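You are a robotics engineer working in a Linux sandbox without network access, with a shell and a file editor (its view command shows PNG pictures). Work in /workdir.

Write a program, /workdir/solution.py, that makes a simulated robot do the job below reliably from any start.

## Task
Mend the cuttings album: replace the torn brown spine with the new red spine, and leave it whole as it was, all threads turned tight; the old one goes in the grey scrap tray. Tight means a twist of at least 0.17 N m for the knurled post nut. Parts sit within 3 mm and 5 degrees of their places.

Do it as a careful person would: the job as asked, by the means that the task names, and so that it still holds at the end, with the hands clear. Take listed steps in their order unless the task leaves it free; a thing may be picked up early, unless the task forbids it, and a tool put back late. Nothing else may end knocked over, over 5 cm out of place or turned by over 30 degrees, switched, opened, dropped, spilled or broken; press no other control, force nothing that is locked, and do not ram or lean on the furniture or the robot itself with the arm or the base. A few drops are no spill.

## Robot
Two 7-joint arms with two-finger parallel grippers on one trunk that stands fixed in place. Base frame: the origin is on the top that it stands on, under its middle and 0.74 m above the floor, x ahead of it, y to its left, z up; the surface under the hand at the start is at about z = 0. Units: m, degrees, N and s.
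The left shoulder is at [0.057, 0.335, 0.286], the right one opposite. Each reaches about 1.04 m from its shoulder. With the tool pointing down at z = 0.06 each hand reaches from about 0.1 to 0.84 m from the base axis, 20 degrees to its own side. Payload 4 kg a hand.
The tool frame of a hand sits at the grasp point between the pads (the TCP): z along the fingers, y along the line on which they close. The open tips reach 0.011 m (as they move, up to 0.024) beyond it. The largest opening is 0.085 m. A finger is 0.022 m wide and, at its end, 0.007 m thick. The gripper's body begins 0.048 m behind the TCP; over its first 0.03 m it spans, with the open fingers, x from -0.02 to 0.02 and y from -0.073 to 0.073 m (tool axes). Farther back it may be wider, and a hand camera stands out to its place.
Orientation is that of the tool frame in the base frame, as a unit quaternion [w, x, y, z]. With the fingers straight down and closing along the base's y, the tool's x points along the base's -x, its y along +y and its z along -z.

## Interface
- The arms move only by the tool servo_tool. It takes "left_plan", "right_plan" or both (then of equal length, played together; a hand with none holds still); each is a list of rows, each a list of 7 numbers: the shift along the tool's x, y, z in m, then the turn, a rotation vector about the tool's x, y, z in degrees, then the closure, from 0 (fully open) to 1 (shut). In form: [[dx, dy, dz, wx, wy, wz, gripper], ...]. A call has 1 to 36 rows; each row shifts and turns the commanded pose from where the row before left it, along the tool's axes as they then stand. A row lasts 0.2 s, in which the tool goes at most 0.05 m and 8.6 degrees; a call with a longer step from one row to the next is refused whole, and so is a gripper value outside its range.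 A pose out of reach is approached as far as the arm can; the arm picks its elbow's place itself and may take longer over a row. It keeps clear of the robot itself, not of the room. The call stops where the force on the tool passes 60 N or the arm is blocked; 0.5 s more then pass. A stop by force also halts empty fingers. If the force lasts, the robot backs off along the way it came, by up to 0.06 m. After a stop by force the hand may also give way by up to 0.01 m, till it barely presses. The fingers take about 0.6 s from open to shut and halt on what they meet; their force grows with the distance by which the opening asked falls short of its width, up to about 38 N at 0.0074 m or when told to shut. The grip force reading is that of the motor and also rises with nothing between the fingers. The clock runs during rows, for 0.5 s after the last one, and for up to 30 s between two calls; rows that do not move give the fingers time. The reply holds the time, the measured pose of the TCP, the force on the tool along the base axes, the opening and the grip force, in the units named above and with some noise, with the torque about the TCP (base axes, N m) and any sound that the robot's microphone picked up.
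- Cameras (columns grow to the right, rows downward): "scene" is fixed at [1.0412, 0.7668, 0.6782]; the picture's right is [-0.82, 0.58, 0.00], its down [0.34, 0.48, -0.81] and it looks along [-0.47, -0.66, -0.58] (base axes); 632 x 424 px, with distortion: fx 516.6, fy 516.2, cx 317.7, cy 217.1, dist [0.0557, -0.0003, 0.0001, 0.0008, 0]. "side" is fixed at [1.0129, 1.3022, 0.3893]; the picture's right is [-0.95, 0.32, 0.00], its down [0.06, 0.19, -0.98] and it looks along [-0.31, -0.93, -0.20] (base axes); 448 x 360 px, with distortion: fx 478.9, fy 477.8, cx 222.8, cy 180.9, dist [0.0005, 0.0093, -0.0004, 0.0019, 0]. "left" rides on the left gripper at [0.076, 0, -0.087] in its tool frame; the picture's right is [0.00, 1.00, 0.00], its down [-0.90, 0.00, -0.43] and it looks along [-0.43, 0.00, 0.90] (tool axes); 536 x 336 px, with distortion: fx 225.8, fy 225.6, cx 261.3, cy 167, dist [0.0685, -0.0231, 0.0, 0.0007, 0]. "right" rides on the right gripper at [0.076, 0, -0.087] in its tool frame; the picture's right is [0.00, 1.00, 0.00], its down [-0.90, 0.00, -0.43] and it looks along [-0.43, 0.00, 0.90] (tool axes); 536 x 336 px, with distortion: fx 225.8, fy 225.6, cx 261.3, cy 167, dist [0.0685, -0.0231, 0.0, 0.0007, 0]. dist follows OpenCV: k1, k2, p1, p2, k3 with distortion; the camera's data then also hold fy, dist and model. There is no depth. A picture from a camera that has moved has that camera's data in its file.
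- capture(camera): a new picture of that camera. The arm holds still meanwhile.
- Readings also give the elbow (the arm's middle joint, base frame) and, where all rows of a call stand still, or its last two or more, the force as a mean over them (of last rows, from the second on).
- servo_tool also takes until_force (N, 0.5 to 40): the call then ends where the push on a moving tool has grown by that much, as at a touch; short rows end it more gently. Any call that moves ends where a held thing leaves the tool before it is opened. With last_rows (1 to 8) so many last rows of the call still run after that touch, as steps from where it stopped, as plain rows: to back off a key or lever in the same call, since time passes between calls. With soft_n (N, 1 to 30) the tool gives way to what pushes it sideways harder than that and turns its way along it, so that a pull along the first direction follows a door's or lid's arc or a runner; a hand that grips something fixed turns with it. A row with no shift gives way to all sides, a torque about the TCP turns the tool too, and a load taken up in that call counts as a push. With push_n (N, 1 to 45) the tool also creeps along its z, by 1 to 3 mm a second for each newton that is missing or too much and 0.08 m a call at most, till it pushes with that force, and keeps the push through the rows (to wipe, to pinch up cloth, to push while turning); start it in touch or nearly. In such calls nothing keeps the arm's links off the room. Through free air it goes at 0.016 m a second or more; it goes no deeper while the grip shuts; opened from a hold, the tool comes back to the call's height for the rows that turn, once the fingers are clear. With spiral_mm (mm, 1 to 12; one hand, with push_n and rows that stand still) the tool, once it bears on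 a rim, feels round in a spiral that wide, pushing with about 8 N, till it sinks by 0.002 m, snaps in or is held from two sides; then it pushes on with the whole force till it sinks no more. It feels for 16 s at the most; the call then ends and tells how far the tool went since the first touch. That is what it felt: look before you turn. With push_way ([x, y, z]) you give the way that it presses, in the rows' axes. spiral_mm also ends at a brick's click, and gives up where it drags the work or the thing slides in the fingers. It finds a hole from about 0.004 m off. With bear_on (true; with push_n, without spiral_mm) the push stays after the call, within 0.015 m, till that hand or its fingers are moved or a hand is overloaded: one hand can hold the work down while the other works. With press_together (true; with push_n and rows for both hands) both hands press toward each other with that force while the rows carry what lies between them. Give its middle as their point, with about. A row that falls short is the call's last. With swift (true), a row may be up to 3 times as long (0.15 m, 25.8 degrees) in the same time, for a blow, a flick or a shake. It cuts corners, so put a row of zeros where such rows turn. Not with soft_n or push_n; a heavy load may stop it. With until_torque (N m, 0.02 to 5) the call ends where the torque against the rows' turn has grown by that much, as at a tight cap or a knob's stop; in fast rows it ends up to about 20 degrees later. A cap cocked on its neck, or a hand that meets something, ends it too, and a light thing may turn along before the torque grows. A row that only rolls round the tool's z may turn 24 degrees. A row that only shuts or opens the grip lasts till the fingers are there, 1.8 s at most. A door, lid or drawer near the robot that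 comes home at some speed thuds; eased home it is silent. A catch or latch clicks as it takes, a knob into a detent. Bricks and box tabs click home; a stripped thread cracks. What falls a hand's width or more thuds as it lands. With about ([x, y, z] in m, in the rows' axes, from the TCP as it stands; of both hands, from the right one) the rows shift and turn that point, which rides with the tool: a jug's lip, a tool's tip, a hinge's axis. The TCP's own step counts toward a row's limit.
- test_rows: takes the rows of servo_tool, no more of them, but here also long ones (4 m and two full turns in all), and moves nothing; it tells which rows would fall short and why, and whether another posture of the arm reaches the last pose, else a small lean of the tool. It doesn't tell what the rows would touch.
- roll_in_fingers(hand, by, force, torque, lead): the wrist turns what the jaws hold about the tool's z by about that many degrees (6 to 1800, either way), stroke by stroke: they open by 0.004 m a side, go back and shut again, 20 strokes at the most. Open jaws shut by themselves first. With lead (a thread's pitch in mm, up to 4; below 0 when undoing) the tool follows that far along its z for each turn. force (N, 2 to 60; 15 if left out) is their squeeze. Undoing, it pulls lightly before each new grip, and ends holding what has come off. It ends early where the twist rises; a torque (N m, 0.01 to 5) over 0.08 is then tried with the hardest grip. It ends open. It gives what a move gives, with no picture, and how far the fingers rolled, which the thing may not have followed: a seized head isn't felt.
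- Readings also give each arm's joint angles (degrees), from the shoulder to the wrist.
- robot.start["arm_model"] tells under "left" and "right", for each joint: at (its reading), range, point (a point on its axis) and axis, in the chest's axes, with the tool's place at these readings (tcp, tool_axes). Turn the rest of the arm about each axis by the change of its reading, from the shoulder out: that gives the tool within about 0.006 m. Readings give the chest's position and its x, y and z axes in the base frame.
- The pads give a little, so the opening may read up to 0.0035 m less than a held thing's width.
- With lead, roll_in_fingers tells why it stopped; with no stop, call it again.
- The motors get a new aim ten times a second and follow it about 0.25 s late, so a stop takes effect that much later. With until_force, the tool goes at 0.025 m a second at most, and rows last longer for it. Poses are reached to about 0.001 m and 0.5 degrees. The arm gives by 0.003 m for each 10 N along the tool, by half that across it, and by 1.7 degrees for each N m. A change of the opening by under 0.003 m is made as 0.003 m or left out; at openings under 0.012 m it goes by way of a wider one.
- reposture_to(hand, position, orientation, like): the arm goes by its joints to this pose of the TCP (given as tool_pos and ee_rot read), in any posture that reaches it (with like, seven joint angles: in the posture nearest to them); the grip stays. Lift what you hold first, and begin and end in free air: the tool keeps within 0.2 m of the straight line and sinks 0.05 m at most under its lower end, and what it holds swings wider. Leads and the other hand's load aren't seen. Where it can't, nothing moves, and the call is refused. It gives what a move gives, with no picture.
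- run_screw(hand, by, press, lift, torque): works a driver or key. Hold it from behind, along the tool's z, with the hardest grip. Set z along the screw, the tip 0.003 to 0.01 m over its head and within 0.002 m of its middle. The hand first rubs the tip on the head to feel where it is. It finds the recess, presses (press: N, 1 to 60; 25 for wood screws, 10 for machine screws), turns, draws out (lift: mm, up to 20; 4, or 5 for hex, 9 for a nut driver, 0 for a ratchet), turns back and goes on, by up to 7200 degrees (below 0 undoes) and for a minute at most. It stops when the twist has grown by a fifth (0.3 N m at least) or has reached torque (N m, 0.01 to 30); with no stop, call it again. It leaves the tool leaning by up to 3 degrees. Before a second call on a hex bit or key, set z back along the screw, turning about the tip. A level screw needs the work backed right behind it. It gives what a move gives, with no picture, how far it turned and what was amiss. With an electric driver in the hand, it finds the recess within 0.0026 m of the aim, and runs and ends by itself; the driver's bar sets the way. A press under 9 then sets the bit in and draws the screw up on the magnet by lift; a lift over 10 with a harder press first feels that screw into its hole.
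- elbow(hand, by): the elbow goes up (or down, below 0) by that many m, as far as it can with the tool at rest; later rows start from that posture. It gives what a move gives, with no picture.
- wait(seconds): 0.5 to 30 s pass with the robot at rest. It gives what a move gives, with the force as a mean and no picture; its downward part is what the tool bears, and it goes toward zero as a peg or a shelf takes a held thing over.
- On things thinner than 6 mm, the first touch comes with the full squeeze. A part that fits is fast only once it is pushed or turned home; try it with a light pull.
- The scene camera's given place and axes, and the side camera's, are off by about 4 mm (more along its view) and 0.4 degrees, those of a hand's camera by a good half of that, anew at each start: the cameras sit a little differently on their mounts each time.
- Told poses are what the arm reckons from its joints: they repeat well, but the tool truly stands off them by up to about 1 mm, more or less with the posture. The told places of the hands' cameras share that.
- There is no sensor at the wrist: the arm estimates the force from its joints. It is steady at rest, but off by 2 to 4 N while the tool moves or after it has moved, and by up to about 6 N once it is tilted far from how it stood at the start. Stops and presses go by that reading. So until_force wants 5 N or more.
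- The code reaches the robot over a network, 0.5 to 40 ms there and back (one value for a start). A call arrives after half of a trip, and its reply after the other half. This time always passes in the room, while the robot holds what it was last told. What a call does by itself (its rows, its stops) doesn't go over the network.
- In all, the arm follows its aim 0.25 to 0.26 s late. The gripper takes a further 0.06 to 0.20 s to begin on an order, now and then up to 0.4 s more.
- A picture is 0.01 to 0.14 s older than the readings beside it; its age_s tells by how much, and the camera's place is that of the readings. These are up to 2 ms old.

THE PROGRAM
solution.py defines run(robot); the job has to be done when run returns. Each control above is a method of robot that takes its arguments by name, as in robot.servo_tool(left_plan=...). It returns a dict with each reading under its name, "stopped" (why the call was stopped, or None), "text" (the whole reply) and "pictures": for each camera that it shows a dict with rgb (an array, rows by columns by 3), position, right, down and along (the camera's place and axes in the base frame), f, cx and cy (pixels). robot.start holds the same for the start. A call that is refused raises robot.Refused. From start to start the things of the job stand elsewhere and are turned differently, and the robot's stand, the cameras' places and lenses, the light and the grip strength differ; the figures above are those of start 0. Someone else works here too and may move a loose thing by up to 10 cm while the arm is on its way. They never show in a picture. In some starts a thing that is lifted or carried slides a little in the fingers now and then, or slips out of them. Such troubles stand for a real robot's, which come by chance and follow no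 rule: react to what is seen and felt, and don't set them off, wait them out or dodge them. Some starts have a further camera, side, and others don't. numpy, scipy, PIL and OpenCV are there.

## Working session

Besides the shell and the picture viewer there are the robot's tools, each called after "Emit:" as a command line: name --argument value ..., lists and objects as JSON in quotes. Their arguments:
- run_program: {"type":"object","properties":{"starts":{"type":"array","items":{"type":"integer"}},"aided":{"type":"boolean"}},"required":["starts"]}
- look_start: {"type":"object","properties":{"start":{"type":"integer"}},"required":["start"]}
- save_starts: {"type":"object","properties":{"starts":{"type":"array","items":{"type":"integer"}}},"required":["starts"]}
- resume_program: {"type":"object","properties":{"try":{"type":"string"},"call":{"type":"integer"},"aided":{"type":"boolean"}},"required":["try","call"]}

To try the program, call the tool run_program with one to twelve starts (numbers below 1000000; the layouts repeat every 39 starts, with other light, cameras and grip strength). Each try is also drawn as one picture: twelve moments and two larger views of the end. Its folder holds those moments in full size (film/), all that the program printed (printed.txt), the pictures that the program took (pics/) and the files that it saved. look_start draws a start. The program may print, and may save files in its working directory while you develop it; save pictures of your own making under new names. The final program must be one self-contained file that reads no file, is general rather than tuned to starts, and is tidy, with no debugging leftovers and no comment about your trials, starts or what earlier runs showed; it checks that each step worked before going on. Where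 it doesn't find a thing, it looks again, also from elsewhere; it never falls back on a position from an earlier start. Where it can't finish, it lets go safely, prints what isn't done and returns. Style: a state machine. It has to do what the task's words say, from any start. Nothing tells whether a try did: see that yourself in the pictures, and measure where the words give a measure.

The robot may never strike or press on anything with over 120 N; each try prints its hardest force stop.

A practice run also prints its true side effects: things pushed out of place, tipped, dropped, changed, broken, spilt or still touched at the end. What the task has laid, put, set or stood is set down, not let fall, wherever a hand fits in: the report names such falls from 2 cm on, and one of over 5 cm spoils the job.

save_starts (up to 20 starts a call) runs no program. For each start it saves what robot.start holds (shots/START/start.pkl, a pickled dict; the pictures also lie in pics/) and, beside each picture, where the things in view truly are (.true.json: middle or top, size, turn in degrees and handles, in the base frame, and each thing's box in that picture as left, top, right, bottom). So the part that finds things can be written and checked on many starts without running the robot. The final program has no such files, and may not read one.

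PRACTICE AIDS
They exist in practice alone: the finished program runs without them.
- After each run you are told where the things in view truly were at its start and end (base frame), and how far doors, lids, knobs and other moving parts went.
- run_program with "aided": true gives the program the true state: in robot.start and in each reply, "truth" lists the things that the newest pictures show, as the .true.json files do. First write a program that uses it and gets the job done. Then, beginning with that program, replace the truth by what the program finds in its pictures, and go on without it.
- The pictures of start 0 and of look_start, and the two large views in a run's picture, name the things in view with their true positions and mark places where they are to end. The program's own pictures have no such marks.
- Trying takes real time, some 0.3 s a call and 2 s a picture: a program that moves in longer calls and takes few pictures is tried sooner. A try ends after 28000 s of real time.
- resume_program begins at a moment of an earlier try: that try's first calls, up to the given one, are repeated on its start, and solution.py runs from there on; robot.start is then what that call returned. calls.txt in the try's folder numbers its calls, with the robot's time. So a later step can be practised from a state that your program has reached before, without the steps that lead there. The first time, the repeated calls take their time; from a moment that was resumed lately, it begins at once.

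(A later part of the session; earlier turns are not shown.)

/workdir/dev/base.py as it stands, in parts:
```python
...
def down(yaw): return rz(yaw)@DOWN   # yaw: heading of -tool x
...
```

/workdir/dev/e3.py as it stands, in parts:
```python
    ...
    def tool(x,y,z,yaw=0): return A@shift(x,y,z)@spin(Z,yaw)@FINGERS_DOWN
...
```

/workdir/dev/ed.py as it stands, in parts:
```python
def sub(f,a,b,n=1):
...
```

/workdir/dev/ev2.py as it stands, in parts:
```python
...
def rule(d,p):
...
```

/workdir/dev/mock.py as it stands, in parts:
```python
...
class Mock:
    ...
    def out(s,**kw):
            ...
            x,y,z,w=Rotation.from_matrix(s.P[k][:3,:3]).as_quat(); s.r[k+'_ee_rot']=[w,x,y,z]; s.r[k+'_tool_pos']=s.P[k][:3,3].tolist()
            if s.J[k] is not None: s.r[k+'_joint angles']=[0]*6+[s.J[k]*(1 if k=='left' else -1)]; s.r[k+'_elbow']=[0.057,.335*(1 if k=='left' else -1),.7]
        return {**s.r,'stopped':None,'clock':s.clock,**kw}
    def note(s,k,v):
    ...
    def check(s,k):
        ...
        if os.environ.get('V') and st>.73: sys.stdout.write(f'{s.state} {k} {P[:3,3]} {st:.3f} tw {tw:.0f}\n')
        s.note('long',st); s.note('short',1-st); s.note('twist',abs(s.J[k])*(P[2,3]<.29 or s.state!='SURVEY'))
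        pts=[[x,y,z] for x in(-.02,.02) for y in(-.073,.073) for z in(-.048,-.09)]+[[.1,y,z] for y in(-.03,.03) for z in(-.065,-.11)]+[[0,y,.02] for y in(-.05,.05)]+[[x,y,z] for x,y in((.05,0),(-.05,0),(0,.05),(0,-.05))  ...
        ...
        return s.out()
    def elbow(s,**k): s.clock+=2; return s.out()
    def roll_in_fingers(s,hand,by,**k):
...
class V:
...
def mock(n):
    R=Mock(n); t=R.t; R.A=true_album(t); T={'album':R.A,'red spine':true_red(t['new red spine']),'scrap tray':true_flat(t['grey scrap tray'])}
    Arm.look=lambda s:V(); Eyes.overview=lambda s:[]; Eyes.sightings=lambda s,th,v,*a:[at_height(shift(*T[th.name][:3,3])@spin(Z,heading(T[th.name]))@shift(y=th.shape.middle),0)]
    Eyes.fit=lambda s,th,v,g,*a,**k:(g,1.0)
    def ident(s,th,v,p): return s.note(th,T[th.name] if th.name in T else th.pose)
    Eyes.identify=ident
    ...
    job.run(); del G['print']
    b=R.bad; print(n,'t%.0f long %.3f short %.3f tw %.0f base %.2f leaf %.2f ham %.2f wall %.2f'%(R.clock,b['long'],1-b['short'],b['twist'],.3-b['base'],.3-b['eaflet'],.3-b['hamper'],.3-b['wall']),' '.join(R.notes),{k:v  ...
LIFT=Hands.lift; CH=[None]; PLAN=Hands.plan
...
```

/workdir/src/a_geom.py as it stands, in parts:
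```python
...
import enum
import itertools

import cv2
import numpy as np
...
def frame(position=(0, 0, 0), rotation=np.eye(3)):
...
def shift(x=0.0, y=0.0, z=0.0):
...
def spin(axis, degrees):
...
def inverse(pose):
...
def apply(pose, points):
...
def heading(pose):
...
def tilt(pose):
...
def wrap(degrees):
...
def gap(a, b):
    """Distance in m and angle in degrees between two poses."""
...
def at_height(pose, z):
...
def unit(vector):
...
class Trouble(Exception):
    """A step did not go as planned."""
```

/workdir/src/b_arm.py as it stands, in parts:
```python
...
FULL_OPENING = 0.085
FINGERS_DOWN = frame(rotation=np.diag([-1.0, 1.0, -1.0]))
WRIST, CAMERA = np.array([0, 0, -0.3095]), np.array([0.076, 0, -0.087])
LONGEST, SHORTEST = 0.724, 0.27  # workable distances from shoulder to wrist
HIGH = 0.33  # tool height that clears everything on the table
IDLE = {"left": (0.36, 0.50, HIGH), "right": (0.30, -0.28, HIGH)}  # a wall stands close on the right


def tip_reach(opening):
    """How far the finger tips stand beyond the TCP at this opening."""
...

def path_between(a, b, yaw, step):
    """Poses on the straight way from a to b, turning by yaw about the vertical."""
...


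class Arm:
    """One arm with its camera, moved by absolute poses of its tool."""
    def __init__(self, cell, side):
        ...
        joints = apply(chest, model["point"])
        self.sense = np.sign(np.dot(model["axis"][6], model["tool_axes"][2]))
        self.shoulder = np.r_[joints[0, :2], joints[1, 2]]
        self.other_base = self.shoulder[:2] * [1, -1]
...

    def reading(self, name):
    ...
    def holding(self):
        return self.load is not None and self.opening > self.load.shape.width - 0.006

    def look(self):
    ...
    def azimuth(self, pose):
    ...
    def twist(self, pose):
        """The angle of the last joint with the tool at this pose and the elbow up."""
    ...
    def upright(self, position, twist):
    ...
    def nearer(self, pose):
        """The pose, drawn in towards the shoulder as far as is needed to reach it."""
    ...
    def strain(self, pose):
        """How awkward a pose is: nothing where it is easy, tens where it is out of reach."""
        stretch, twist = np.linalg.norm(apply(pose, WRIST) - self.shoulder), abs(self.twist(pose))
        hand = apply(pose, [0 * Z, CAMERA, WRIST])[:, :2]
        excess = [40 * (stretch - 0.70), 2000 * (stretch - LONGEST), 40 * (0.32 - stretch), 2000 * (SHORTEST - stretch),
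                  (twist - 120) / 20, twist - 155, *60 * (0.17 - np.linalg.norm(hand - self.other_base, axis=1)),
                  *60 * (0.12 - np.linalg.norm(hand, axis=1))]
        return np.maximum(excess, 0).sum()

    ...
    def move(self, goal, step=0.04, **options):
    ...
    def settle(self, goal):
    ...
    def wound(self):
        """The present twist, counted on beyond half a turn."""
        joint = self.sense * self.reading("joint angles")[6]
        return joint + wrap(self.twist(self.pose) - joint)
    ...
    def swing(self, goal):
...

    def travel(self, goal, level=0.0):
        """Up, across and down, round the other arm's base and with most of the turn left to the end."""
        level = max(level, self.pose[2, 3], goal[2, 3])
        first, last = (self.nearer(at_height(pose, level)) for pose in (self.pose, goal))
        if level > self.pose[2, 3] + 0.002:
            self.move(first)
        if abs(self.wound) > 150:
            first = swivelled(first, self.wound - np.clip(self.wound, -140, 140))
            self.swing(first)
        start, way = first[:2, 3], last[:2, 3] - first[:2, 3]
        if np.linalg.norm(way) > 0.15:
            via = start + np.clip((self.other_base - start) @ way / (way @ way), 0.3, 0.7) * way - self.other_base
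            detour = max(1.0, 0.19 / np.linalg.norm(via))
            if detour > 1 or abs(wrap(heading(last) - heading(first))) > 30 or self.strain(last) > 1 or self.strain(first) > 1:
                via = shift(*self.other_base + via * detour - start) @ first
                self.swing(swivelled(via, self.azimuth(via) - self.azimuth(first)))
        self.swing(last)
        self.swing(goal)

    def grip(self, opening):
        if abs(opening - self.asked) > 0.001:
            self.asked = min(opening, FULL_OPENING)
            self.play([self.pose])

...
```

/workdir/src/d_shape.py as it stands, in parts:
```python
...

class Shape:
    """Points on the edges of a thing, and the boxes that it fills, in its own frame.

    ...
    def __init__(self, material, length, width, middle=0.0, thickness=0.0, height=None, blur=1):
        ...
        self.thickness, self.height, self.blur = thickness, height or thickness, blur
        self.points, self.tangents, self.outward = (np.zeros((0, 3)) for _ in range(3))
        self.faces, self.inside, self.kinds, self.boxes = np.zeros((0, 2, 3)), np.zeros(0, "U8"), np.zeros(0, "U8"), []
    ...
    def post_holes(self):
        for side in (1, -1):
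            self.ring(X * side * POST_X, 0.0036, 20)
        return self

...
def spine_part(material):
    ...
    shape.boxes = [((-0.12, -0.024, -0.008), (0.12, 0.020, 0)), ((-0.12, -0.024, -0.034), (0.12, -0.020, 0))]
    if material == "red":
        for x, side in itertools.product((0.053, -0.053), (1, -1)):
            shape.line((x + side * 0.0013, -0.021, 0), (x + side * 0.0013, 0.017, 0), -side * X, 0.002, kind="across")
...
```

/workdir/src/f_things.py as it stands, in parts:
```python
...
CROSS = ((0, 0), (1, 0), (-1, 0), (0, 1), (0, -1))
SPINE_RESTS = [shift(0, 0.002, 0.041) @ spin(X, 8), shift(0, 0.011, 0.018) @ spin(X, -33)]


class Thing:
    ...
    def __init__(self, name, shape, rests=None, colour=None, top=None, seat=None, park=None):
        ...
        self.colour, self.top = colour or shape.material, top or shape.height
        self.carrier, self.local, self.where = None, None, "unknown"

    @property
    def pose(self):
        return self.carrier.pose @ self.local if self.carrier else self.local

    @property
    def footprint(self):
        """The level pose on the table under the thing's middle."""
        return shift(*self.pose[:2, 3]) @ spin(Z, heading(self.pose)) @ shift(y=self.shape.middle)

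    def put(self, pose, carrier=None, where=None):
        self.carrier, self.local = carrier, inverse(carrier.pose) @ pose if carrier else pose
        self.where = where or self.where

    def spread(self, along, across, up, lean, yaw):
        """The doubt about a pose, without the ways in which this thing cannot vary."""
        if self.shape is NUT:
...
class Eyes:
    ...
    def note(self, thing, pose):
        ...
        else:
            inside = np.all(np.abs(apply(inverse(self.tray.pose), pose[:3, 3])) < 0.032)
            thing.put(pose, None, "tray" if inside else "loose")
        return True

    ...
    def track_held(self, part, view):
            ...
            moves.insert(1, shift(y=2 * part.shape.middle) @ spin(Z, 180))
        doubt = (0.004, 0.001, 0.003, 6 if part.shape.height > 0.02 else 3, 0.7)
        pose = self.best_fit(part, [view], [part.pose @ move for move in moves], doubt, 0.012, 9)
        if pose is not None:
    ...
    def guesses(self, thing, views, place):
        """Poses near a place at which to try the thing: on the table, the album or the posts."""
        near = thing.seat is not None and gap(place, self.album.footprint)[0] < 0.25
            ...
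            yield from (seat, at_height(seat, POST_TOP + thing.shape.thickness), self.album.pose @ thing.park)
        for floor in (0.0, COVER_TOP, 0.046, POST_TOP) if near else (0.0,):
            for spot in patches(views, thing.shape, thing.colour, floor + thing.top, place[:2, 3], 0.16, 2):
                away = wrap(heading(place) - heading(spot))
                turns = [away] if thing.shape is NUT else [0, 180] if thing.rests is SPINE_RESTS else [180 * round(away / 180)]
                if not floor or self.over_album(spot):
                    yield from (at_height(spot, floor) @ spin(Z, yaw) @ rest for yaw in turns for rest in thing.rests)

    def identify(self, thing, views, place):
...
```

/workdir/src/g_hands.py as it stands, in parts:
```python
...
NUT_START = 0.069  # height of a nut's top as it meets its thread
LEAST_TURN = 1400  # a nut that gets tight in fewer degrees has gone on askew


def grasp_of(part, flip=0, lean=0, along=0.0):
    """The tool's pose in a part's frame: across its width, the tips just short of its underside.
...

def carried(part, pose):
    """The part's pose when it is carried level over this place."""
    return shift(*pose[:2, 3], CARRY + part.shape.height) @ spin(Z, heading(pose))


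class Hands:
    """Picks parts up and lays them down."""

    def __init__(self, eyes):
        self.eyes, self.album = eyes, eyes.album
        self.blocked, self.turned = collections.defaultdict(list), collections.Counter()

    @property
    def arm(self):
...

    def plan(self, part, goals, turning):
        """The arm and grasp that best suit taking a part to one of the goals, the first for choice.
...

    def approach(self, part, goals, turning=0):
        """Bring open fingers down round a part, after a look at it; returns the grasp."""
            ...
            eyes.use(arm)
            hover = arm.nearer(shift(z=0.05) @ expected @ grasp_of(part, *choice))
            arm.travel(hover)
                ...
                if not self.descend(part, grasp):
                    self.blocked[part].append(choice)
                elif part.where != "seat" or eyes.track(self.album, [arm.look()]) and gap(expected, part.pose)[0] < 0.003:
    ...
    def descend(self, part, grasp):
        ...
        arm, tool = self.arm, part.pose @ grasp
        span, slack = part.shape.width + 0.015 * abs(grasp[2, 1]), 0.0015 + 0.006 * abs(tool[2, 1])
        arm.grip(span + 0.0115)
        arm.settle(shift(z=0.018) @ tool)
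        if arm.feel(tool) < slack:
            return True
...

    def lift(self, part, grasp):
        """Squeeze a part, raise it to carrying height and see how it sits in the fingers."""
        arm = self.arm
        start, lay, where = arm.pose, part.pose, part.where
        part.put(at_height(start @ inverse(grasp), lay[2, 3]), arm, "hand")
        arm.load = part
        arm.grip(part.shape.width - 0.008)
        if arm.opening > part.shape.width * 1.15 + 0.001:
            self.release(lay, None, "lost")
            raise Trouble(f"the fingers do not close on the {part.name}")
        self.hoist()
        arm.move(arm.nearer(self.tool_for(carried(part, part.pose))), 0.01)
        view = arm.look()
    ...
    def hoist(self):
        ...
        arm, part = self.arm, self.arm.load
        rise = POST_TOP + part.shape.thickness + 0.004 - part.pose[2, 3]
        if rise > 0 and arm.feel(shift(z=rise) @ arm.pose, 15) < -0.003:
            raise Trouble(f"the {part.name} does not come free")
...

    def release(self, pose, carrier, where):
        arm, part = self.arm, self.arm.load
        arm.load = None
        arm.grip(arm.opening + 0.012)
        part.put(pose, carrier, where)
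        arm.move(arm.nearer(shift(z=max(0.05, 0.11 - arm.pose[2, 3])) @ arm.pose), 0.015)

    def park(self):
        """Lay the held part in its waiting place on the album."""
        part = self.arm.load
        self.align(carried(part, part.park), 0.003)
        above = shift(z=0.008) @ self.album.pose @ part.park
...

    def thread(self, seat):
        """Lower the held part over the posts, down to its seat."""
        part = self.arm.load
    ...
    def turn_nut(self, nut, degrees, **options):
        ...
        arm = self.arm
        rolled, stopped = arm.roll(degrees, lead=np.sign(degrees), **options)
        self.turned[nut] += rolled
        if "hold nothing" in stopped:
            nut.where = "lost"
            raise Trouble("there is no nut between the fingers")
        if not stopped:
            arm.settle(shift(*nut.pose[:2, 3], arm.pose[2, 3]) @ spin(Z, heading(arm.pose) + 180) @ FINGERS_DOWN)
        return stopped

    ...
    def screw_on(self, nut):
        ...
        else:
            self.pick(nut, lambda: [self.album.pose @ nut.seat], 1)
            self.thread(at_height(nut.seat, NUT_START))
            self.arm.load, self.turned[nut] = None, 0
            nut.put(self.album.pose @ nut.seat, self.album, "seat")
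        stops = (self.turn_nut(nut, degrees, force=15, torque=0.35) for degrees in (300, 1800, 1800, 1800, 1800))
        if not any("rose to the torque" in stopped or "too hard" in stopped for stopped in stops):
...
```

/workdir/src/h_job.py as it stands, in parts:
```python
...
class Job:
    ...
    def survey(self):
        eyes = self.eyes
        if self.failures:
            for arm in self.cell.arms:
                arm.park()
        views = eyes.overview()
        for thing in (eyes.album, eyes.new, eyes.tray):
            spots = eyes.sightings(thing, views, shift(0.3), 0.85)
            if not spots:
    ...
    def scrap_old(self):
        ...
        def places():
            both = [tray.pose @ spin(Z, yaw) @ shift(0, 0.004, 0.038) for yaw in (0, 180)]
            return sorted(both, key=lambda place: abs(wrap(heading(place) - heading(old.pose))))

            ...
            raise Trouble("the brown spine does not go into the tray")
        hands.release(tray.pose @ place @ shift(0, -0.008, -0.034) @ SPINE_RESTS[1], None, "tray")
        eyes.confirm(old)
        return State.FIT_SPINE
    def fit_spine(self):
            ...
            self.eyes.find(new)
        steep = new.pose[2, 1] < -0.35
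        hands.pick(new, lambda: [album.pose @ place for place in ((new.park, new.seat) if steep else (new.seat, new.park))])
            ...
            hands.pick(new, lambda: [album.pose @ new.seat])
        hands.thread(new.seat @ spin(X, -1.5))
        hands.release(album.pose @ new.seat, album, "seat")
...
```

```bash
cd /workdir; cat dev/ed.py; cat > tmp/p1.py <<'E'
exec(open('/workdir/dev/ed.py').read())
# ---- arm
sub('b','''HIGH = 0.33  # tool height that clears everything on the table
''','''HIGH = 0.33  # tool height that clears everything on the table
TIPPING = 0.23  # tool height at which a held spine can be swung end over end
''')
sub('b','''def path_between(''','''def plumb(tool):
    """The tool's pose with the fingers straight down."""
    return shift(*tool[:3, 3]) @ spin(Z, heading(tool) + 180) @ FINGERS_DOWN


def path_between(''')
sub('b','''        self.sense = np.sign(np.dot(model["axis"][6], model["tool_axes"][2]))
''','''        self.base_sense = np.sign(model["axis"][0][2])
        self.wrist_sense = np.sign(np.dot(model["axis"][6], model["tool_axes"][2]))
''')
sub('b','self.sense * self.reading','self.wrist_sense * self.reading')
sub('b','''        return self.load is not None and self.opening > self.load.shape.width - 0.006
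''','''        return self.load is not None and self.opening > max(self.load.hold.width - 0.006, self.load.hold.width / 2)
''')
sub('b','''        stretch, twist = np.linalg.norm(apply(pose, WRIST) - self.shoulder), abs(self.twist(pose))
        hand = apply(pose, [0 * Z, CAMERA, WRIST])[:, :2]
        excess = [40 * (stretch - 0.70), 2000 * (stretch - LONGEST), 40 * (0.32 - stretch), 2000 * (SHORTEST - stretch),
                  (twist - 120) / 20, twist - 155, *60 * (0.17 - np.linalg.norm(hand - self.other_base, axis=1)),
                  *60 * (0.12 - np.linalg.norm(hand, axis=1))]
''','''        way, twist = apply(pose, WRIST) - self.shoulder, abs(self.twist(pose))
        stretch, inward = np.linalg.norm(way), -pose[:2, 2] @ unit(way[:2])
        hand = apply(pose, [0 * Z, CAMERA, WRIST])[:, :2]
        excess = [40 * (stretch - 0.70), 2000 * (stretch - LONGEST), 40 * (0.32 - stretch), 2000 * (SHORTEST - stretch),
                  (twist - 120) / 20, twist - 155, 60 * (inward - 0.35),
                  *60 * (0.17 - np.linalg.norm(hand - self.other_base, axis=1)),
                  *60 * (0.12 - np.linalg.norm(hand, axis=1))]
''')
sub('b','''    def travel(self, goal, level=0.0):
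        """Up, across and down, round the other arm's base and with most of the turn left to the end."""
        level = max(level, self.pose[2, 3], goal[2, 3])
        first, last = (self.nearer(at_height(pose, level)) for pose in (self.pose, goal))
        if level > self.pose[2, 3] + 0.002:
            self.move(first)
        if abs(self.wound) > 150:
''','''    def travel(self, goal, level=0.0):
        """Up, across and down; a steeply leaning tool goes across upright and higher."""
        steep = max(tilt(pose @ FINGERS_DOWN) for pose in (self.pose, goal)) > 38 and gap(self.pose, goal)[1] > 20
        level = max(level, self.pose[2, 3], goal[2, 3], steep * TIPPING)
        first, last = (self.nearer(at_height(pose, level)) for pose in (self.pose, goal))
        if level > self.pose[2, 3] + 0.002:
            self.move(first)
        if steep:
            self.swing(self.nearer(plumb(first)))
            self.cross(self.nearer(plumb(last)))
        self.cross(last)
        self.swing(goal)

    def cross(self, last):
        """Go across at one height, round the other arm's base and with most of the turn left to the end."""
        first = self.pose
        if abs(self.wound) > 150:
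''')
sub('b','''        self.swing(last)
        self.swing(goal)

    def grip(self, opening):
        if abs(opening - self.asked) > 0.001:
            self.asked = min(opening, FULL_OPENING)
''','''        self.swing(last)

    def grip(self, opening):
        if abs(opening - self.asked) > 0.001:
            self.asked = np.clip(opening, 0, FULL_OPENING)
''')
sub('b','''    def park(self):
''','''    def face_forward(self):
        """An arm that reaches backwards over its shoulder soon runs out of turn; put it the usual way round."""
        if abs(wrap(self.base_sense * self.reading("joint angles")[0] - self.azimuth(self.pose))) < 65:
            return
        self.move(at_height(self.pose, HIGH))
        goal = self.upright(self.pose[:3, 3], np.clip(self.wound, -120, 120))
        joints = [self.base_sense * self.azimuth(goal), 20, 0, 90, 0, 70, self.wrist_sense * self.twist(goal)]
        self.cell.call("reposture_to", hand=self.side, position=goal[:3, 3].tolist(), like=np.round(joints).tolist(),
                       orientation=np.roll(Rotation.from_matrix(goal[:3, :3]).as_quat(), 1).tolist())

    def park(self):
''')
# ---- shapes
sub('d','''class Shape:
''','''class Hold(typing.NamedTuple):
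    """What the fingers take of a part that lies one way up.

    top is the middle of its top, with z upwards; height is how high the whole part then stands.
    """

    top: np.ndarray
    width: float
    depth: float
    height: float

    def grasp(self, flip=0, lean=0, along=0.0, roll=0.0):
        """The tool's pose in the part's frame, the finger tips just short of the full depth."""
        depth = self.depth - 0.001 - 0.011 * np.sin(np.radians(abs(lean)))
        span = (self.width + depth * np.sin(np.radians(roll))) / np.cos(np.radians(roll))
        return (self.top @ shift(y=self.width / 2) @ spin(X, roll) @ shift(0, -span / 2, -depth) @ spin(Z, flip)
                @ shift(along) @ spin(Y, lean) @ shift(z=tip_reach(span)) @ FINGERS_DOWN)


class Shape:
''')
sub('a','import itertools\n','import itertools\nimport typing\n')
sub('d','''        self.points, self.tangents, self.outward = (''','''        self.centre = np.array([0, middle, -self.height / 2])
        self.holds = [Hold(shift(y=middle), width, thickness, self.height)]
        self.points, self.tangents, self.outward = (''')
sub('d','''        for side in (1, -1):
            self.ring(X * side * POST_X, 0.0036, 20)
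''','''        for x, z in itertools.product((POST_X, -POST_X), (0, -self.thickness)):
            self.ring(np.array([x, 0, z]), 0.0036, 20)
''')
sub('d','''    if material == "red":
''','''    # Lying on its back it is taken by its wall, and lying on its wall by its flange.
    shape.holds += [Hold(shift(0, -0.022, -0.034) @ spin(X, 180), 0.004, 0.024, 0.034),
                    Hold(shift(0, 0.020, -0.004) @ spin(X, -90), 0.008, 0.024, 0.044)]
    if material == "red":
''')
# ---- things
sub('f','''SPINE_RESTS = [shift(0, 0.002, 0.041) @ spin(X, 8), shift(0, 0.011, 0.018) @ spin(X, -33)]
''','''ON_A_STAND, ON_ITS_EDGES = shift(0, 0.002, 0.041) @ spin(X, 8), shift(0, 0.011, 0.018) @ spin(X, -33)
SPINE_RESTS = [ON_A_STAND, ON_ITS_EDGES, shift(y=-0.002) @ spin(X, 180), shift(0, -0.017, 0.024) @ spin(X, 90)]
''')
sub('f','''        self.carrier, self.local, self.where = None, None, "unknown"
''','''        self.carrier, self.local, self.where, self.hold = None, None, "unknown", shape.holds[0]
''')
sub('f','''    def put(self, pose, carrier=None, where=None):
''','''    @property
    def overturned(self):
        return self.hold is not self.shape.holds[0]

    def grasp(self, flip, lean, along):
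        """A spine that lies on its two long edges is too steep for the fingers to stand square to it."""
        slope = np.degrees(np.arcsin(np.clip(-(self.pose @ self.hold.top)[2, 1], -1, 1)))
        return self.hold.grasp(flip, lean, along, np.clip(slope - 15, 0, 20))

    def put(self, pose, carrier=None, where=None):
''')
sub('f','''        self.where = where or self.where
''','''        self.where = where or self.where
        if self.where != "hand":
            self.hold = max(self.shape.holds, key=lambda hold: (pose @ hold.top)[2, 2])
''')
sub('f','''            inside = np.all(np.abs(apply(inverse(self.tray.pose), pose[:3, 3])) < 0.032)
            thing.put(pose, None, "tray" if inside else "loose")
''','''            ends = apply(inverse(self.tray.pose) @ pose, thing.shape.centre + np.outer([0.5, -0.5], X * thing.shape.length))
            thing.put(pose, None, "tray" if np.all(np.abs(ends) < (0.148, 0.038, 0.033)) else "loose")
''')
sub('f','''        doubt = (0.004, 0.001, 0.003, 6 if part.shape.height > 0.02 else 3, 0.7)
''','''        doubt = (0.004, 0.001, 0.003, 0 if part.shape is NUT else 6 if part.shape.height > 0.02 else 3, 0.7)
''')
sub('f','''        for floor in (0.0, COVER_TOP, 0.046, POST_TOP) if near else (0.0,):
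            for spot in patches(views, thing.shape, thing.colour, floor + thing.top, place[:2, 3], 0.16, 2):
                away = wrap(heading(place) - heading(spot))
                turns = [away] if thing.shape is NUT else [0, 180] if thing.rests is SPINE_RESTS else [180 * round(away / 180)]
                if not floor or self.over_album(spot):
                    yield from (at_height(spot, floor) @ spin(Z, yaw) @ rest for yaw in turns for rest in thing.rests)
''','''        floors = [(0.0, [0])] + [(height, [0]) for height in (COVER_TOP, 0.046, POST_TOP) if near]
        if thing.seat is not None and thing.shape is not NUT:
            floors += [(COVER_TOP, [0])] * (not near) + [(COVER_TOP / 2, [9, -9])]
        for floor, slopes in floors:
            for spot in patches(views, thing.shape, thing.colour, floor + thing.top, place[:2, 3], 0.16, 2):
                away = wrap(heading(place) - heading(spot))
                turns = [away] if thing.shape is NUT else [0, 180] if thing.rests is SPINE_RESTS else [180 * round(away / 180)]
                if floor <= COVER_TOP or self.over_album(spot):
                    for yaw, slope, rest in itertools.product(turns, slopes, thing.rests):
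                        yield at_height(spot, floor) @ spin(Z, yaw) @ spin(Y, slope) @ rest
''')
sub('f','''        """Poses near a place at which to try the thing: on the table, the album or the posts."""''','''        """Poses near a place at which to try the thing: on the posts, on the table, or wholly or half on something."""''')
E
python3 tmp/p1.py
```

```text
def sub(f,a,b,n=1):
    f='/workdir/src/'+{'a':'a_geom','b':'b_arm','c':'c_view','d':'d_shape','e':'e_fit','f':'f_things','g':'g_hands','h':'h_job'}[f]+'.py' if len(f)==1 else f
    s=open(f).read(); assert s.count(a)==n,(f,a,s.count(a)); open(f,'w').write(s.replace(a,b))
```

```bash
cd /workdir; cat > tmp/p2.py <<'E'
exec(open('/workdir/dev/ed.py').read())
s=open('/workdir/src/g_hands.py').read()
a=s.index('def grasp_of('); b=s.index('class Hands:')
s=s[:a]+'''def carried(part, pose):
    """The part's pose when it is carried level over this place."""
    top = pose @ part.hold.top
    return shift(*top[:2, 3], CARRY + part.hold.height) @ spin(Z, heading(top)) @ inverse(part.hold.top)


'''+s[b:]
a=s.index('    def plan('); b=s.index('    def approach(')
s=s[:a]+'''    def choices(self, part):
        """The turns, leans and offsets with which a part may be taken."""
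        if part.shape is NUT:
            return itertools.product(range(0, 360, 15), [0], [0] if part.where == "seat" else [0, 0.004, -0.004])
        leans = (0, 6, -6, 12, -12, 18, -18) if part.shape.height > 0.02 else (0, 6, -6)
        if part is self.eyes.new and part.overturned:
            leans = [45]
        return itertools.product((0, 180), leans, (0, 0.02, -0.02, 0.04, -0.04, 0.06, -0.06))

    def crowding(self, part, grasp):
        """How likely the fingers are to meet something on their way down to a grasp."""
        half, tool = part.hold.width / 2 + 0.004, part.pose @ grasp
        tips = apply(tool, list(itertools.product((-0.012, 0, 0.012), (half, half + 0.008, -half, -half - 0.008),
                                                  [tip_reach(2 * half)])))
        count = sum(behind(tips, tool[:3, 3] + Z, other.shape, other.pose).sum() for other in self.eyes.others(part))
        tried = sum(max(0, 1 - gap(old, grasp)[0] / 0.04 - abs(wrap(2 * (heading(old) - heading(grasp)))) / 120)
                    for old in self.blocked[part])
        return 2 * np.sqrt(count) * 3 + 9 * tried

    def plan(self, part, goals, turning):
        """The arm and grasp that best suit taking a part to one of the goals, the first for choice.

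        turning is 1 or -1 where the wrist needs room to do a nut up or to undo it.
        """
        if part is self.eyes.new and part.overturned:
            goals = [part.pose]
        options = []
        for flip, lean, along in self.choices(part):
            grasp = part.grasp(flip, lean, along)
            awkward = self.crowding(part, grasp) + abs(lean) / 5 + 16 * abs(along) / part.shape.length
            for arm in self.eyes.cell.arms:
                ways = [sum(arm.strain(pose @ grasp) for pose in (goal, carried(part, goal))) + 6 * rank
                        for rank, goal in enumerate(goals)]
                cost = (min(ways) + sum(arm.strain(pose @ grasp) for pose in (part.pose, carried(part, part.pose)))
                        + abs(turning) * abs(arm.twist(part.pose @ grasp) + 30 * turning) / 60)
                options.append((cost + awkward + 0.6 * (arm is not self.arm), arm, (flip, lean, along)))
        return min(options, key=lambda option: option[0])[1:]

'''.replace('2 * np.sqrt(count) * 3','6 * np.sqrt(count)')+s[b:]
open('/workdir/src/g_hands.py','w').write(s)
sub('g','grasp_of(part, *choice)','part.grasp(*choice)',2)
sub('g','self.blocked[part].append(choice)','self.blocked[part].append(grasp)')
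sub('g','''        span, slack = part.shape.width + 0.015 * abs(grasp[2, 1]), 0.0015 + 0.006 * abs(tool[2, 1])
        arm.grip(span + 0.0115)
        arm.settle(shift(z=0.018) @ tool)
''','''        span, slack = part.hold.width + 0.015 * abs(grasp[2, 1]), 0.0015 + 0.006 * abs(tool[2, 1])
        arm.grip(span + 0.0115)
        arm.settle(shift(z=part.hold.depth + 0.01) @ tool)
''')
sub('g','''    def lift(self, part, grasp):
        """Squeeze a part, raise it to carrying height and see how it sits in the fingers."""
        arm = self.arm
        start, lay, where = arm.pose, part.pose, part.where
        part.put(at_height(start @ inverse(grasp), lay[2, 3]), arm, "hand")
        arm.load = part
        arm.grip(part.shape.width - 0.008)
        if arm.opening > part.shape.width * 1.15 + 0.001:
            self.release(lay, None, "lost")
            raise Trouble(f"the fingers do not close on the {part.name}")
        self.hoist()
''','''    def seize(self, part, grasp):
        """Close the fingers on a part that they stand round."""
        arm, self.source = self.arm, part.pose
        part.put(at_height(arm.pose @ inverse(grasp), self.source[2, 3]), arm, "hand")
        arm.load = part
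        arm.grip(part.hold.width - 0.008)
        if arm.opening > part.hold.width * 1.15 + 0.002:
            self.release(self.source, None, "lost")
            raise Trouble(f"the fingers do not close on the {part.name}")

    def lift(self, part, grasp):
        """Take a part, raise it to carrying height and see how it sits in the fingers."""
        arm, start, where = self.arm, self.arm.pose, part.where
        self.seize(part, grasp)
        self.hoist()
''')
sub('g','''            self.release(lay, None, "lost")
''','''            self.release(self.source, None, "lost")
''')
sub('g','''        self.eyes, self.album = eyes, eyes.album
''','''        self.eyes, self.album, self.source = eyes, eyes.album, None
''')
sub('g','''collections.Counter()

    @property''','''dict.fromkeys(eyes.nuts, FULL_TURN)

    @property''')
sub('g','''LEAST_TURN = 1400  # a nut that gets tight in fewer degrees has gone on askew
''','''LEAD = 0.001  # of the posts' thread
FULL_TURN, LEAST_TURN = 1800, 1400  # degrees from a nut's start to its seat; tight much sooner, it has gone on askew
''')
sub('g','''        rise = POST_TOP + part.shape.thickness + 0.004 - part.pose[2, 3]
''','''        rise = POST_TOP + part.hold.depth + 0.004 - (part.pose @ part.hold.top)[2, 3]
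''')
sub('g','''    def thread(self, seat):
''','''    def turn_over(self):
        """Stand the held, overturned spine on its end between the posts, and take it again from its proper side."""
        eyes, album, spine, first = self.eyes, self.album, self.arm.load, self.arm
        end = np.sign(inverse(spine.local)[:3, :3] @ -Z)[0]  # the end that the hand leans towards goes up
        grasp = shift(z=-0.002) @ spine.shape.holds[0].grasp(90 - 90 * end, 45)
        stands = [shift(0, 0.012, COVER_TOP + spine.shape.length / 2) @ spin(Z, yaw) @ spin(Y, -90 * end)
                  @ shift(*-spine.shape.centre) for yaw in range(0, 360, 10)]
        stand, second = min(itertools.product(stands, eyes.cell.arms), key=lambda way: (
            first.strain(self.tool_for(album.pose @ way[0])) + way[1].strain(album.pose @ way[0] @ grasp)
            + min(way[1].strain(album.pose @ place @ grasp) for place in (spine.park, spine.seat)) + (way[1] is not first)))
        self.align(shift(z=CARRY - COVER_TOP) @ stand, 0.004)
        self.carry(shift(z=0.008) @ album.pose @ stand)
        if not self.lower(album.pose @ stand, 0.005):
            raise Trouble(f"the {spine.name} cannot be stood on the album")
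        self.release(at_height(album.pose @ stand, stand[2, 3]), album, "loose", -0.07 * first.pose[:3, 2])
        first.travel(first.nearer(at_height(first.pose, HIGH)))
        eyes.use(second)
        second.grip(0.07)
        second.travel(spine.pose @ grasp @ shift(z=-0.07), HIGH)
        views = [second.look()]
        eyes.track(album, views)
        eyes.track(spine, views)
        second.move(spine.pose @ grasp, 0.01)
        second.settle(spine.pose @ grasp)
        spine.hold = spine.shape.holds[0]
        self.seize(spine, grasp)
        second.move(shift(z=CARRY - COVER_TOP) @ second.pose, 0.01)

    def thread(self, seat):
''')
sub('g','''    def release(self, pose, carrier, where):
        arm, part = self.arm, self.arm.load
        arm.load = None
        arm.grip(arm.opening + 0.012)
        part.put(pose, carrier, where)
        arm.move(arm.nearer(shift(z=max(0.05, 0.11 - arm.pose[2, 3])) @ arm.pose), 0.015)

    def park(self):
        """Lay the held part in its waiting place on the album."""
        part = self.arm.load
''','''    def release(self, pose, carrier, where, away=None):
        """Open the fingers on a part that lies at this pose and draw the hand away, upwards as a rule."""
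        arm, part = self.arm, self.arm.load
        arm.load = None
        arm.grip(arm.opening + 0.012)
        part.put(pose, carrier, where)
        away = max(0.05, 0.11 - arm.pose[2, 3]) * Z if away is None else away
        arm.move(arm.nearer(shift(*away) @ arm.pose), 0.015)

    def park(self):
        """Lay the held part in its waiting place on the album, or back where it lay if it is overturned."""
        part = self.arm.load
        if part.overturned:
            self.carry(shift(z=0.008) @ self.source)
            self.lower(self.source, 0.005)
            return self.release(part.pose, None, "lost")
''')
sub('g','''        if "hold nothing" in stopped:
''','''        if "nothing" in stopped:
''')
sub('g','''            arm.settle(shift(*nut.pose[:2, 3], arm.pose[2, 3]) @ spin(Z, heading(arm.pose) + 180) @ FINGERS_DOWN)
''','''            top = NUT_START - LEAD * np.clip(self.turned[nut], 0, LEAST_TURN) / 360
            tool = at_height(nut.pose, top) @ nut.grasp(0, 0, 0)
            arm.settle(plumb(frame((*tool[:2, 3], min(tool[2, 3], arm.pose[2, 3])), arm.pose[:3, :3])))
''')
sub('g','lead=np.sign(degrees)','lead=np.copysign(1000 * LEAD, degrees)')
sub('g','''            self.pick(nut, lambda: [self.album.pose @ nut.seat], 1)
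''','''            self.pick(nut, lambda: [self.album.pose @ nut.seat], 1)
            if abs(nut.local[0, 3]) > 0.003:  # too far off the tool's axis to be turned
                self.park()
                self.pick(nut, lambda: [self.album.pose @ nut.seat], 1)
''')
# ---- job
sub('h','''        if self.failures:
            for arm in self.cell.arms:
                arm.park()
''','''        for arm in self.cell.arms:
            arm.face_forward()
            if self.failures:
                arm.park()
''')
sub('h','''            both = [tray.pose @ spin(Z, yaw) @ shift(0, 0.004, 0.038) for yaw in (0, 180)]
''','''            level = inverse(old.hold.top)
            inside = shift(0, 0.002 - apply(level, old.shape.centre)[1], 0.004 + old.hold.height) @ level
            both = [tray.pose @ spin(Z, yaw) @ inside for yaw in (0, 180)]
''')
sub('h','''        hands.release(tray.pose @ place @ shift(0, -0.008, -0.034) @ SPINE_RESTS[1], None, "tray")
''','''        settling = np.eye(4) if old.overturned else shift(0, -0.008, -0.034) @ ON_ITS_EDGES
        hands.release(tray.pose @ place @ settling, None, "tray")
''')
s=open('/workdir/src/h_job.py').read()
a=s.index('        steep = new.pose[2, 1] < -0.35'); b=s.index('        hands.thread(new.seat @ spin(X, -1.5))')
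s=s[:a]+'''        parked, steep = new.where == "park", abs(new.pose[2, 1]) > 0.35
        places = [new.seat] if parked else [new.park, new.seat] if steep else [new.seat, new.park]
        hands.pick(new, lambda: [album.pose @ place for place in places])
        if new.overturned:
            hands.turn_over()
        to_seat, to_park = (hands.arm.strain(hands.tool_for(carried(new, album.pose @ place))) for place in (new.seat, new.park))
        askew = abs(new.local[2, 1]) > 0.1 or abs(new.local[2, 0]) > 0.5
        if not parked and to_park < to_seat + 10 and (askew or to_seat > to_park + 10):
            hands.park()
            return State.FIT_SPINE
'''+s[b:]
open('/workdir/src/h_job.py','w').write(s)
E
python3 tmp/p2.py; sed -n '/def turn_over/,/def thread/p' src/g_hands.py | head -5; grep -n "shape.width\|grasp_of\|thickness" src/g_hands.py src/h_job.py dev/overlay.py dev/mock.py | cut -c1-140
```

```text
    def turn_over(self):
        """Stand the held, overturned spine on its end between the posts, and take it again from its proper side."""
        eyes, album, spine, first = self.eyes, self.album, self.arm.load, self.arm
        end = np.sign(inverse(spine.local)[:3, :3] @ -Z)[0]  # the end that the hand leans towards goes up
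        grasp = shift(z=-0.002) @ spine.shape.holds[0].grasp(90 - 90 * end, 45)
src/g_hands.py:219:        above = at_height(seat, POST_TOP + part.shape.thickness + 0.004)
dev/mock.py:41:        a=s.arm(k); s.r[k+'_grip_width']=max((1-r[6])*.085,a.load.shape.width if a.load else 0); s.clock+=.5
```

```bash
cd /workdir; cat > tmp/p3.py <<'E'
exec(open('/workdir/dev/ed.py').read())
sub('g','''        self.align(shift(z=CARRY - COVER_TOP) @ stand, 0.004)
        self.carry(shift(z=0.008) @ album.pose @ stand)
        if not self.lower(album.pose @ stand, 0.005):
            raise Trouble(f"the {spine.name} cannot be stood on the album")
        self.release(at_height(album.pose @ stand, stand[2, 3]), album, "loose", -0.07 * first.pose[:3, 2])
''','''        self.carry(shift(z=CARRY - COVER_TOP) @ stand)
        eyes.track_held(spine, first.look())
        first.settle(self.tool_for(shift(z=0.008) @ stand))
        if not self.lower(stand, 0.005):
            raise Trouble(f"the {spine.name} cannot be stood on the album")
        self.release(stand, album, "loose", -0.07 * first.pose[:3, 2])
''')
sub('g','''        views = [second.look()]
        eyes.track(album, views)
        eyes.track(spine, views)
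''','''        eyes.track(spine, [second.look()])
''')
sub('g','''        stands = [shift(0, 0.012, COVER_TOP + spine.shape.length / 2) @ spin(Z, yaw) @ spin(Y, -90 * end)
                  @ shift(*-spine.shape.centre) for yaw in range(0, 360, 10)]
        stand, second = min(itertools.product(stands, eyes.cell.arms), key=lambda way: (
            first.strain(self.tool_for(album.pose @ way[0])) + way[1].strain(album.pose @ way[0] @ grasp)
            + min(way[1].strain(album.pose @ place @ grasp) for place in (spine.park, spine.seat)) + (way[1] is not first)))
''','''        stands = [album.pose @ shift(0, 0.012, COVER_TOP + spine.shape.length / 2) @ spin(Z, yaw) @ spin(Y, -90 * end)
                  @ shift(*-spine.shape.centre) for yaw in range(0, 360, 10)]

        def effort(pose, arm):
            onward = min(arm.strain(album.pose @ place @ grasp) for place in (spine.park, spine.seat))
            return first.strain(self.tool_for(pose)) + arm.strain(pose @ grasp) + onward + (arm is not first)

        stand, second = min(itertools.product(stands, eyes.cell.arms), key=lambda way: effort(*way))
''')
M='/workdir/dev/mock.py'
sub(M,'a.load.shape.width if a.load','a.load.hold.width if a.load')
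sub(M,"    def elbow(s,**k)","    def reposture_to(s,hand,position,orientation,like):\n        s.P[hand]=frame(position,Rotation.from_quat(np.roll(orientation,-1)).as_matrix()); s.J[hand]=None; s.check(hand); s.notes.append('REPOSTURE'); return s.out()\n    def elbow(s,**k)")
sub(M,"s.r[k+'_joint angles']=[0]*6+[","s.r[k+'_joint angles']=[0]*6+[")
sub(M,"    Arm.look=lambda s:V();","""    if os.environ.get('FLIP'):
        g=np.random.default_rng(n+1000*int(os.environ['FLIP'])); P=T['red spine']
        for _ in range(200):
            u=g.random(); xy=P[:2,3]*u+R.A[:2,3]*(1-u)+g.normal(0,.06,2); Q=shift(*xy,0)@spin(Z,heading(P)*u+(heading(P)+wrap(heading(R.A)-heading(P)))*(1-u)+g.normal(0,15))@SPINE_RESTS[2+(g.random()<.25)]
            q=apply(inverse(R.A)@Q,np.outer(np.linspace(-.12,.12,9),X))
            if not ((abs(q[:,0])<.145)&(q[:,1]>-.045)).any() and q[:,1].max()<.15: break
        T['red spine']=Q
    Arm.look=lambda s:V();""")
sub(M,"    def ident(s,th,v,p): return s.note(th,T[th.name] if th.name in T else th.pose)","    def ident(s,th,v,p): return s.note(th,T[th.name] if th.name in T else th.pose)")
sub(M,"s.note('long',st);","way=apply(P,WRIST)-a.shoulder; fp=np.arccos(min(1,st/.76))-np.arcsin(way[2]/st); f=np.r_[unit(way[:2])*np.cos(fp),-np.sin(fp)]; j6=np.degrees(np.arccos(f@P[:3,2])); s.note('j6',j6); s.note('j6min',180-j6); s.note('long',st);")
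sub(M,"'t%.0f long","'J6 %.0f..%.0f'%(180-b['j6min'],b['j6']),'t%.0f long")
E
python3 tmp/p3.py; sed -i 's/^            if s.J\[k\] is not None: s.r\[k+._joint angles.\]=\[0\]\*6+/            if s.J[k] is not None: s.r[k+"_joint angles"]=[s.arm(k).base_sense*s.arm(k).azimuth(s.P[k])]+[0]*5+/' dev/mock.py; (python3 dev/mock.py > tmp/m0.txt 2>&1 &  FLIP=1 python3 dev/mock.py > tmp/m1.txt 2>&1; wait); cut -c1-200 tmp/m0.txt | awk 'NR%3==1'; cut -c1-260 tmp/m1.txt | sed -E 's/nut:.*bro:[^ ]*//; s/str:.*nut:[lr]//'
```

```text
0 J6 49..102 t862 long 0.724 short 0.430 tw 115 base 0.30 leaf 0.14 ham 0.06 wall 0.17 nut:l nut:l bar:l str:l bro:l+6 red:l str:l bar:l nut:l nut:l 
3 J6 41..102 t918 long 0.724 short 0.347 tw 115 base 0.29 leaf 0.06 ham 0.07 wall 0.20 REPOSTURE nut:l nut:r bar:r str:r bro:r red:ld11 red:r str:r bar:r nut:r nut:r 
6 J6 41..102 t876 long 0.724 short 0.367 tw 146 base 0.30 leaf 0.05 ham 0.07 wall 0.17 nut:l nut:l bar:l str:l bro:r red:l str:l bar:l nut:l nut:l 
9 J6 24..102 t905 long 0.724 short 0.427 tw 115 base 0.30 leaf 0.09 ham 0.04 wall 0.17 nut:l nut:l bar:l str:l bro:r red:ld18 red:l str:l bar:l nut:l nut:l 
12 J6 46..102 t866 long 0.724 short 0.430 tw 161 base 0.30 leaf 0.10 ham 0.06 wall 0.17 nut:l nut:l bar:l str:l bro:l+6 red:l str:l bar:l nut:l nut:l {'twist': 'SURVEY'}
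15 J6 45..90 t877 long 0.638 short 0.430 tw 119 base 0.30 leaf 0.07 ham 0.06 wall 0.20 nut:l nut:l bar:l str:l bro:r red:l str:l bar:l nut:l nut:l 
18 J6 30..102 t927 long 0.724 short 0.431 tw 119 base 0.30 leaf 0.16 ham 0.06 wall 0.24 nut:l nut:r bar:r str:r bro:r red:ld18 red:r str:r bar:r nut:r nut:r 
21 J6 38..96 t871 long 0.722 short 0.419 tw 160 base 0.30 leaf 0.05 ham 0.06 wall 0.23 nut:l nut:l bar:l str:l bro:r red:l str:l bar:l nut:l nut:l {'twist': 'SURVEY'}
24 J6 46..102 t860 long 0.724 short 0.430 tw 150 base 0.30 leaf 0.09 ham 0.06 wall 0.17 nut:l nut:l bar:l str:l bro:l+6 red:l str:l bar:l nut:l nut:l 
27 J6 45..103 t872 long 0.724 short 0.430 tw 120 base 0.30 leaf 0.07 ham 0.08 wall 0.17 nut:l nut:l bar:l str:l bro:r red:l str:l bar:l nut:l nut:l 
30 J6 47..102 t890 long 0.724 short 0.430 tw 123 base 0.30 leaf 0.05 ham 0.30 wall 0.25 nut:l nut:r bar:r str:r bro:r red:l+6 str:r bar:r nut:r nut:r 
33 J6 23..92 t899 long 0.664 short 0.395 tw 166 base 0.30 leaf 0.11 ham 0.04 wall 0.21 nut:l nut:l bar:l str:l bro:r red:ld20 red:l str:l bar:l nut:l nut:l {'twist': 'SURVEY'}
36 J6 22..98 t881 long 0.720 short 0.295 tw 115 base 0.30 leaf 0.10 ham 0.30 wall 0.30 nut:l nut:l bar:l str:l bro:r red:l str:l bar:l nut:l nut:l 
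0 J6 45..114 t916 long 0.724 short 0.395 tw 115 base 0.30 leaf 0.14 ham 0.06 wall 0.17  red:l+45  
1 J6 26..113 t921 long 0.724 short 0.404 tw 160 base 0.30 leaf 0.11 ham 0.04 wall 0.21  red:l+45  
2 J6 18..111 t936 long 0.724 short 0.430 tw 174 base 0.28 leaf 0.09 ham 0.04 wall 0.14  red:r+45  {'twist': 'SURVEY'}
3 J6 50..111 t929 long 0.724 short 0.430 tw 115 base 0.27 leaf 0.06 ham 0.07 wall 0.20 REPOSTURE  red:r+45  
4 J6 46..106 t946 long 0.724 short 0.430 tw 126 base 0.30 leaf 0.05 ham 0.03 wall 0.17  red:l+45 red:l  
5 J6 42..107 t944 long 0.724 short 0.336 tw 146 base 0.30 leaf 0.06 ham 0.09 wall 0.12  red:l+45 red:l  
6 J6 41..114 t925 long 0.724 short 0.367 tw 146 base 0.18 leaf 0.05 ham 0.07 wall 0.17  red:r+45  
7 J6 13..102 t934 long 0.724 short 0.430 tw 161 base 0.25 leaf 0.08 ham 0.09 wall 0.25  red:r+45d45  {'twist': 'SURVEY'}
8 J6 50..113 t929 long 0.724 short 0.430 tw 166 base 0.30 leaf 0.12 ham 0.07 wall 0.24  red:l+45  {'twist': 'SURVEY'}
9 J6 7..102 t973 long 0.724 short 0.394 tw 137 base 0.30 leaf 0.09 ham 0.04 wall 0.17  red:l+45d45 red:l  
10 J6 44..106 t944 long 0.724 short 0.403 tw 146 base 0.30 leaf 0.05 ham 0.06 wall 0.17  red:l+45 red:l  
11 J6 45..102 t966 long 0.724 short 0.430 tw 132 base 0.30 leaf 0.15 ham 0.06 wall 0.25  red:l+45  
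12 J6 49..113 t959 long 0.724 short 0.430 tw 161 base 0.30 leaf 0.10 ham 0.06 wall 0.17  red:l+45 red:l  {'twist': 'SURVEY'}
13 J6 21..102 t933 long 0.724 short 0.430 tw 152 base 0.25 leaf 0.05 ham 0.07 wall 0.24  red:r+45  
14 J6 44..112 t973 long 0.724 short 0.414 tw 115 base 0.23 leaf 0.08 ham 0.05 wall 0.21  red:l+45 red:l  
15 J6 45..110 t926 long 0.687 short 0.430 tw 115 base 0.24 leaf 0.07 ham 0.06 wall 0.20  red:l+45  
16 J6 50..112 t949 long 0.724 short 0.430 tw 115 base 0.30 leaf 0.11 ham 0.06 wall 0.17  red:l+45 red:l  
17 J6 25..113 t952 long 0.724 short 0.397 tw 115 base 0.30 leaf 0.07 ham 0.30 wall 0.30  red:l+45 red:l  
18 J6 48..102 t956 long 0.724 short 0.431 tw 132 base 0.30 leaf 0.16 ham 0.06 wall 0.24  red:l+45 red:r  
19 J6 41..104 t942 long 0.713 short 0.343 tw 116 base 0.27 leaf 0.03 ham 0.08 wall 0.12  red:l+45 red:l  
20 J6 37..111 t957 long 0.724 short 0.430 tw 151 base 0.30 leaf 0.15 ham 0.07 wall 0.20  red:l+45 red:r  
21 J6 25..96 t927 long 0.722 short 0.289 tw 160 base 0.30 leaf 0.05 ham 0.06 wall 0.23  red:l+45@-6d45  {'twist': 'SURVEY'}
22 J6 44..115 t932 long 0.724 short 0.313 tw 128 base 0.03 leaf 0.04 ham 0.30 wall 0.30  red:r+45@2  
23 J6 47..114 t937 long 0.724 short 0.430 tw 122 base 0.30 leaf 0.12 ham 0.30 wall 0.20  red:r+45@4  
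24 J6 48..112 t943 long 0.724 short 0.430 tw 150 base 0.30 leaf 0.09 ham 0.06 wall 0.17  red:l+45 red:l  
25 J6 39..102 t990 long 0.724 short 0.313 tw 143 base 0.03 leaf 0.05 ham 0.30 wall 0.30 REPOSTURE  red:r+45@-6d45 red:r  
26 J6 51..112 t938 long 0.724 short 0.431 tw 151 base 0.30 leaf 0.09 ham 0.08 wall 0.17  red:l+45 red:l  
27 J6 45..109 t924 long 0.724 short 0.430 tw 120 base 0.30 leaf 0.07 ham 0.08 wall 0.17  red:l+45  
28 J6 48..102 t919 long 0.724 short 0.430 tw 134 base 0.30 leaf 0.09 ham 0.05 wall 0.17  red:l+45d45  
29 J6 42..107 t944 long 0.679 short 0.377 tw 126 base 0.26 leaf 0.07 ham 0.03 wall 0.19  red:l+45 red:l  
30 J6 40..102 t941 long 0.724 short 0.430 tw 138 base 0.30 leaf 0.12 ham 0.30 wall 0.25  red:l+45d45  
31 J6 28..102 t938 long 0.724 short 0.430 tw 137 base 0.30 leaf 0.09 ham 0.05 wall 0.21  red:l+45d45  
32 J6 46..103 t995 long 0.724 short 0.428 tw 135 base 0.30 leaf 0.10 ham 0.04 wall 0.23  red:l+45d45 red:l  
33 J6 33..115 t923 long 0.724 short 0.418 tw 166 base 0.30 leaf 0.11 ham 0.04 wall 0.21  red:r+45  {'twist': 'SURVEY'}
34 J6 49..113 t934 long 0.724 short 0.430 tw 115 base 0.30 leaf 0.10 ham 0.07 wall 0.22  red:l+45  
35 J6 39..90 t928 long 0.635 short 0.356 tw 134 base 0.28 leaf 0.05 ham 0.04 wall 0.20  red:l+45d45  
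36 J6 6..112 t935 long 0.724 short 0.391 tw 115 base 0.30 leaf 0.15 ham 0.30 wall 0.30  red:l+45  
37 J6 48..102 t981 long 0.724 short 0.430 tw 167 base 0.30 leaf 0.12 ham 0.08 wall 0.22  red:l+45 red:l  {'twist': 'SURVEY'}
38 J6 45..101 t934 long 0.724 short 0.412 tw 169 base 0.30 leaf 0.08 ham 0.05 wall 0.23  red:r+45d45  {'twist': 'SURVEY'}
```

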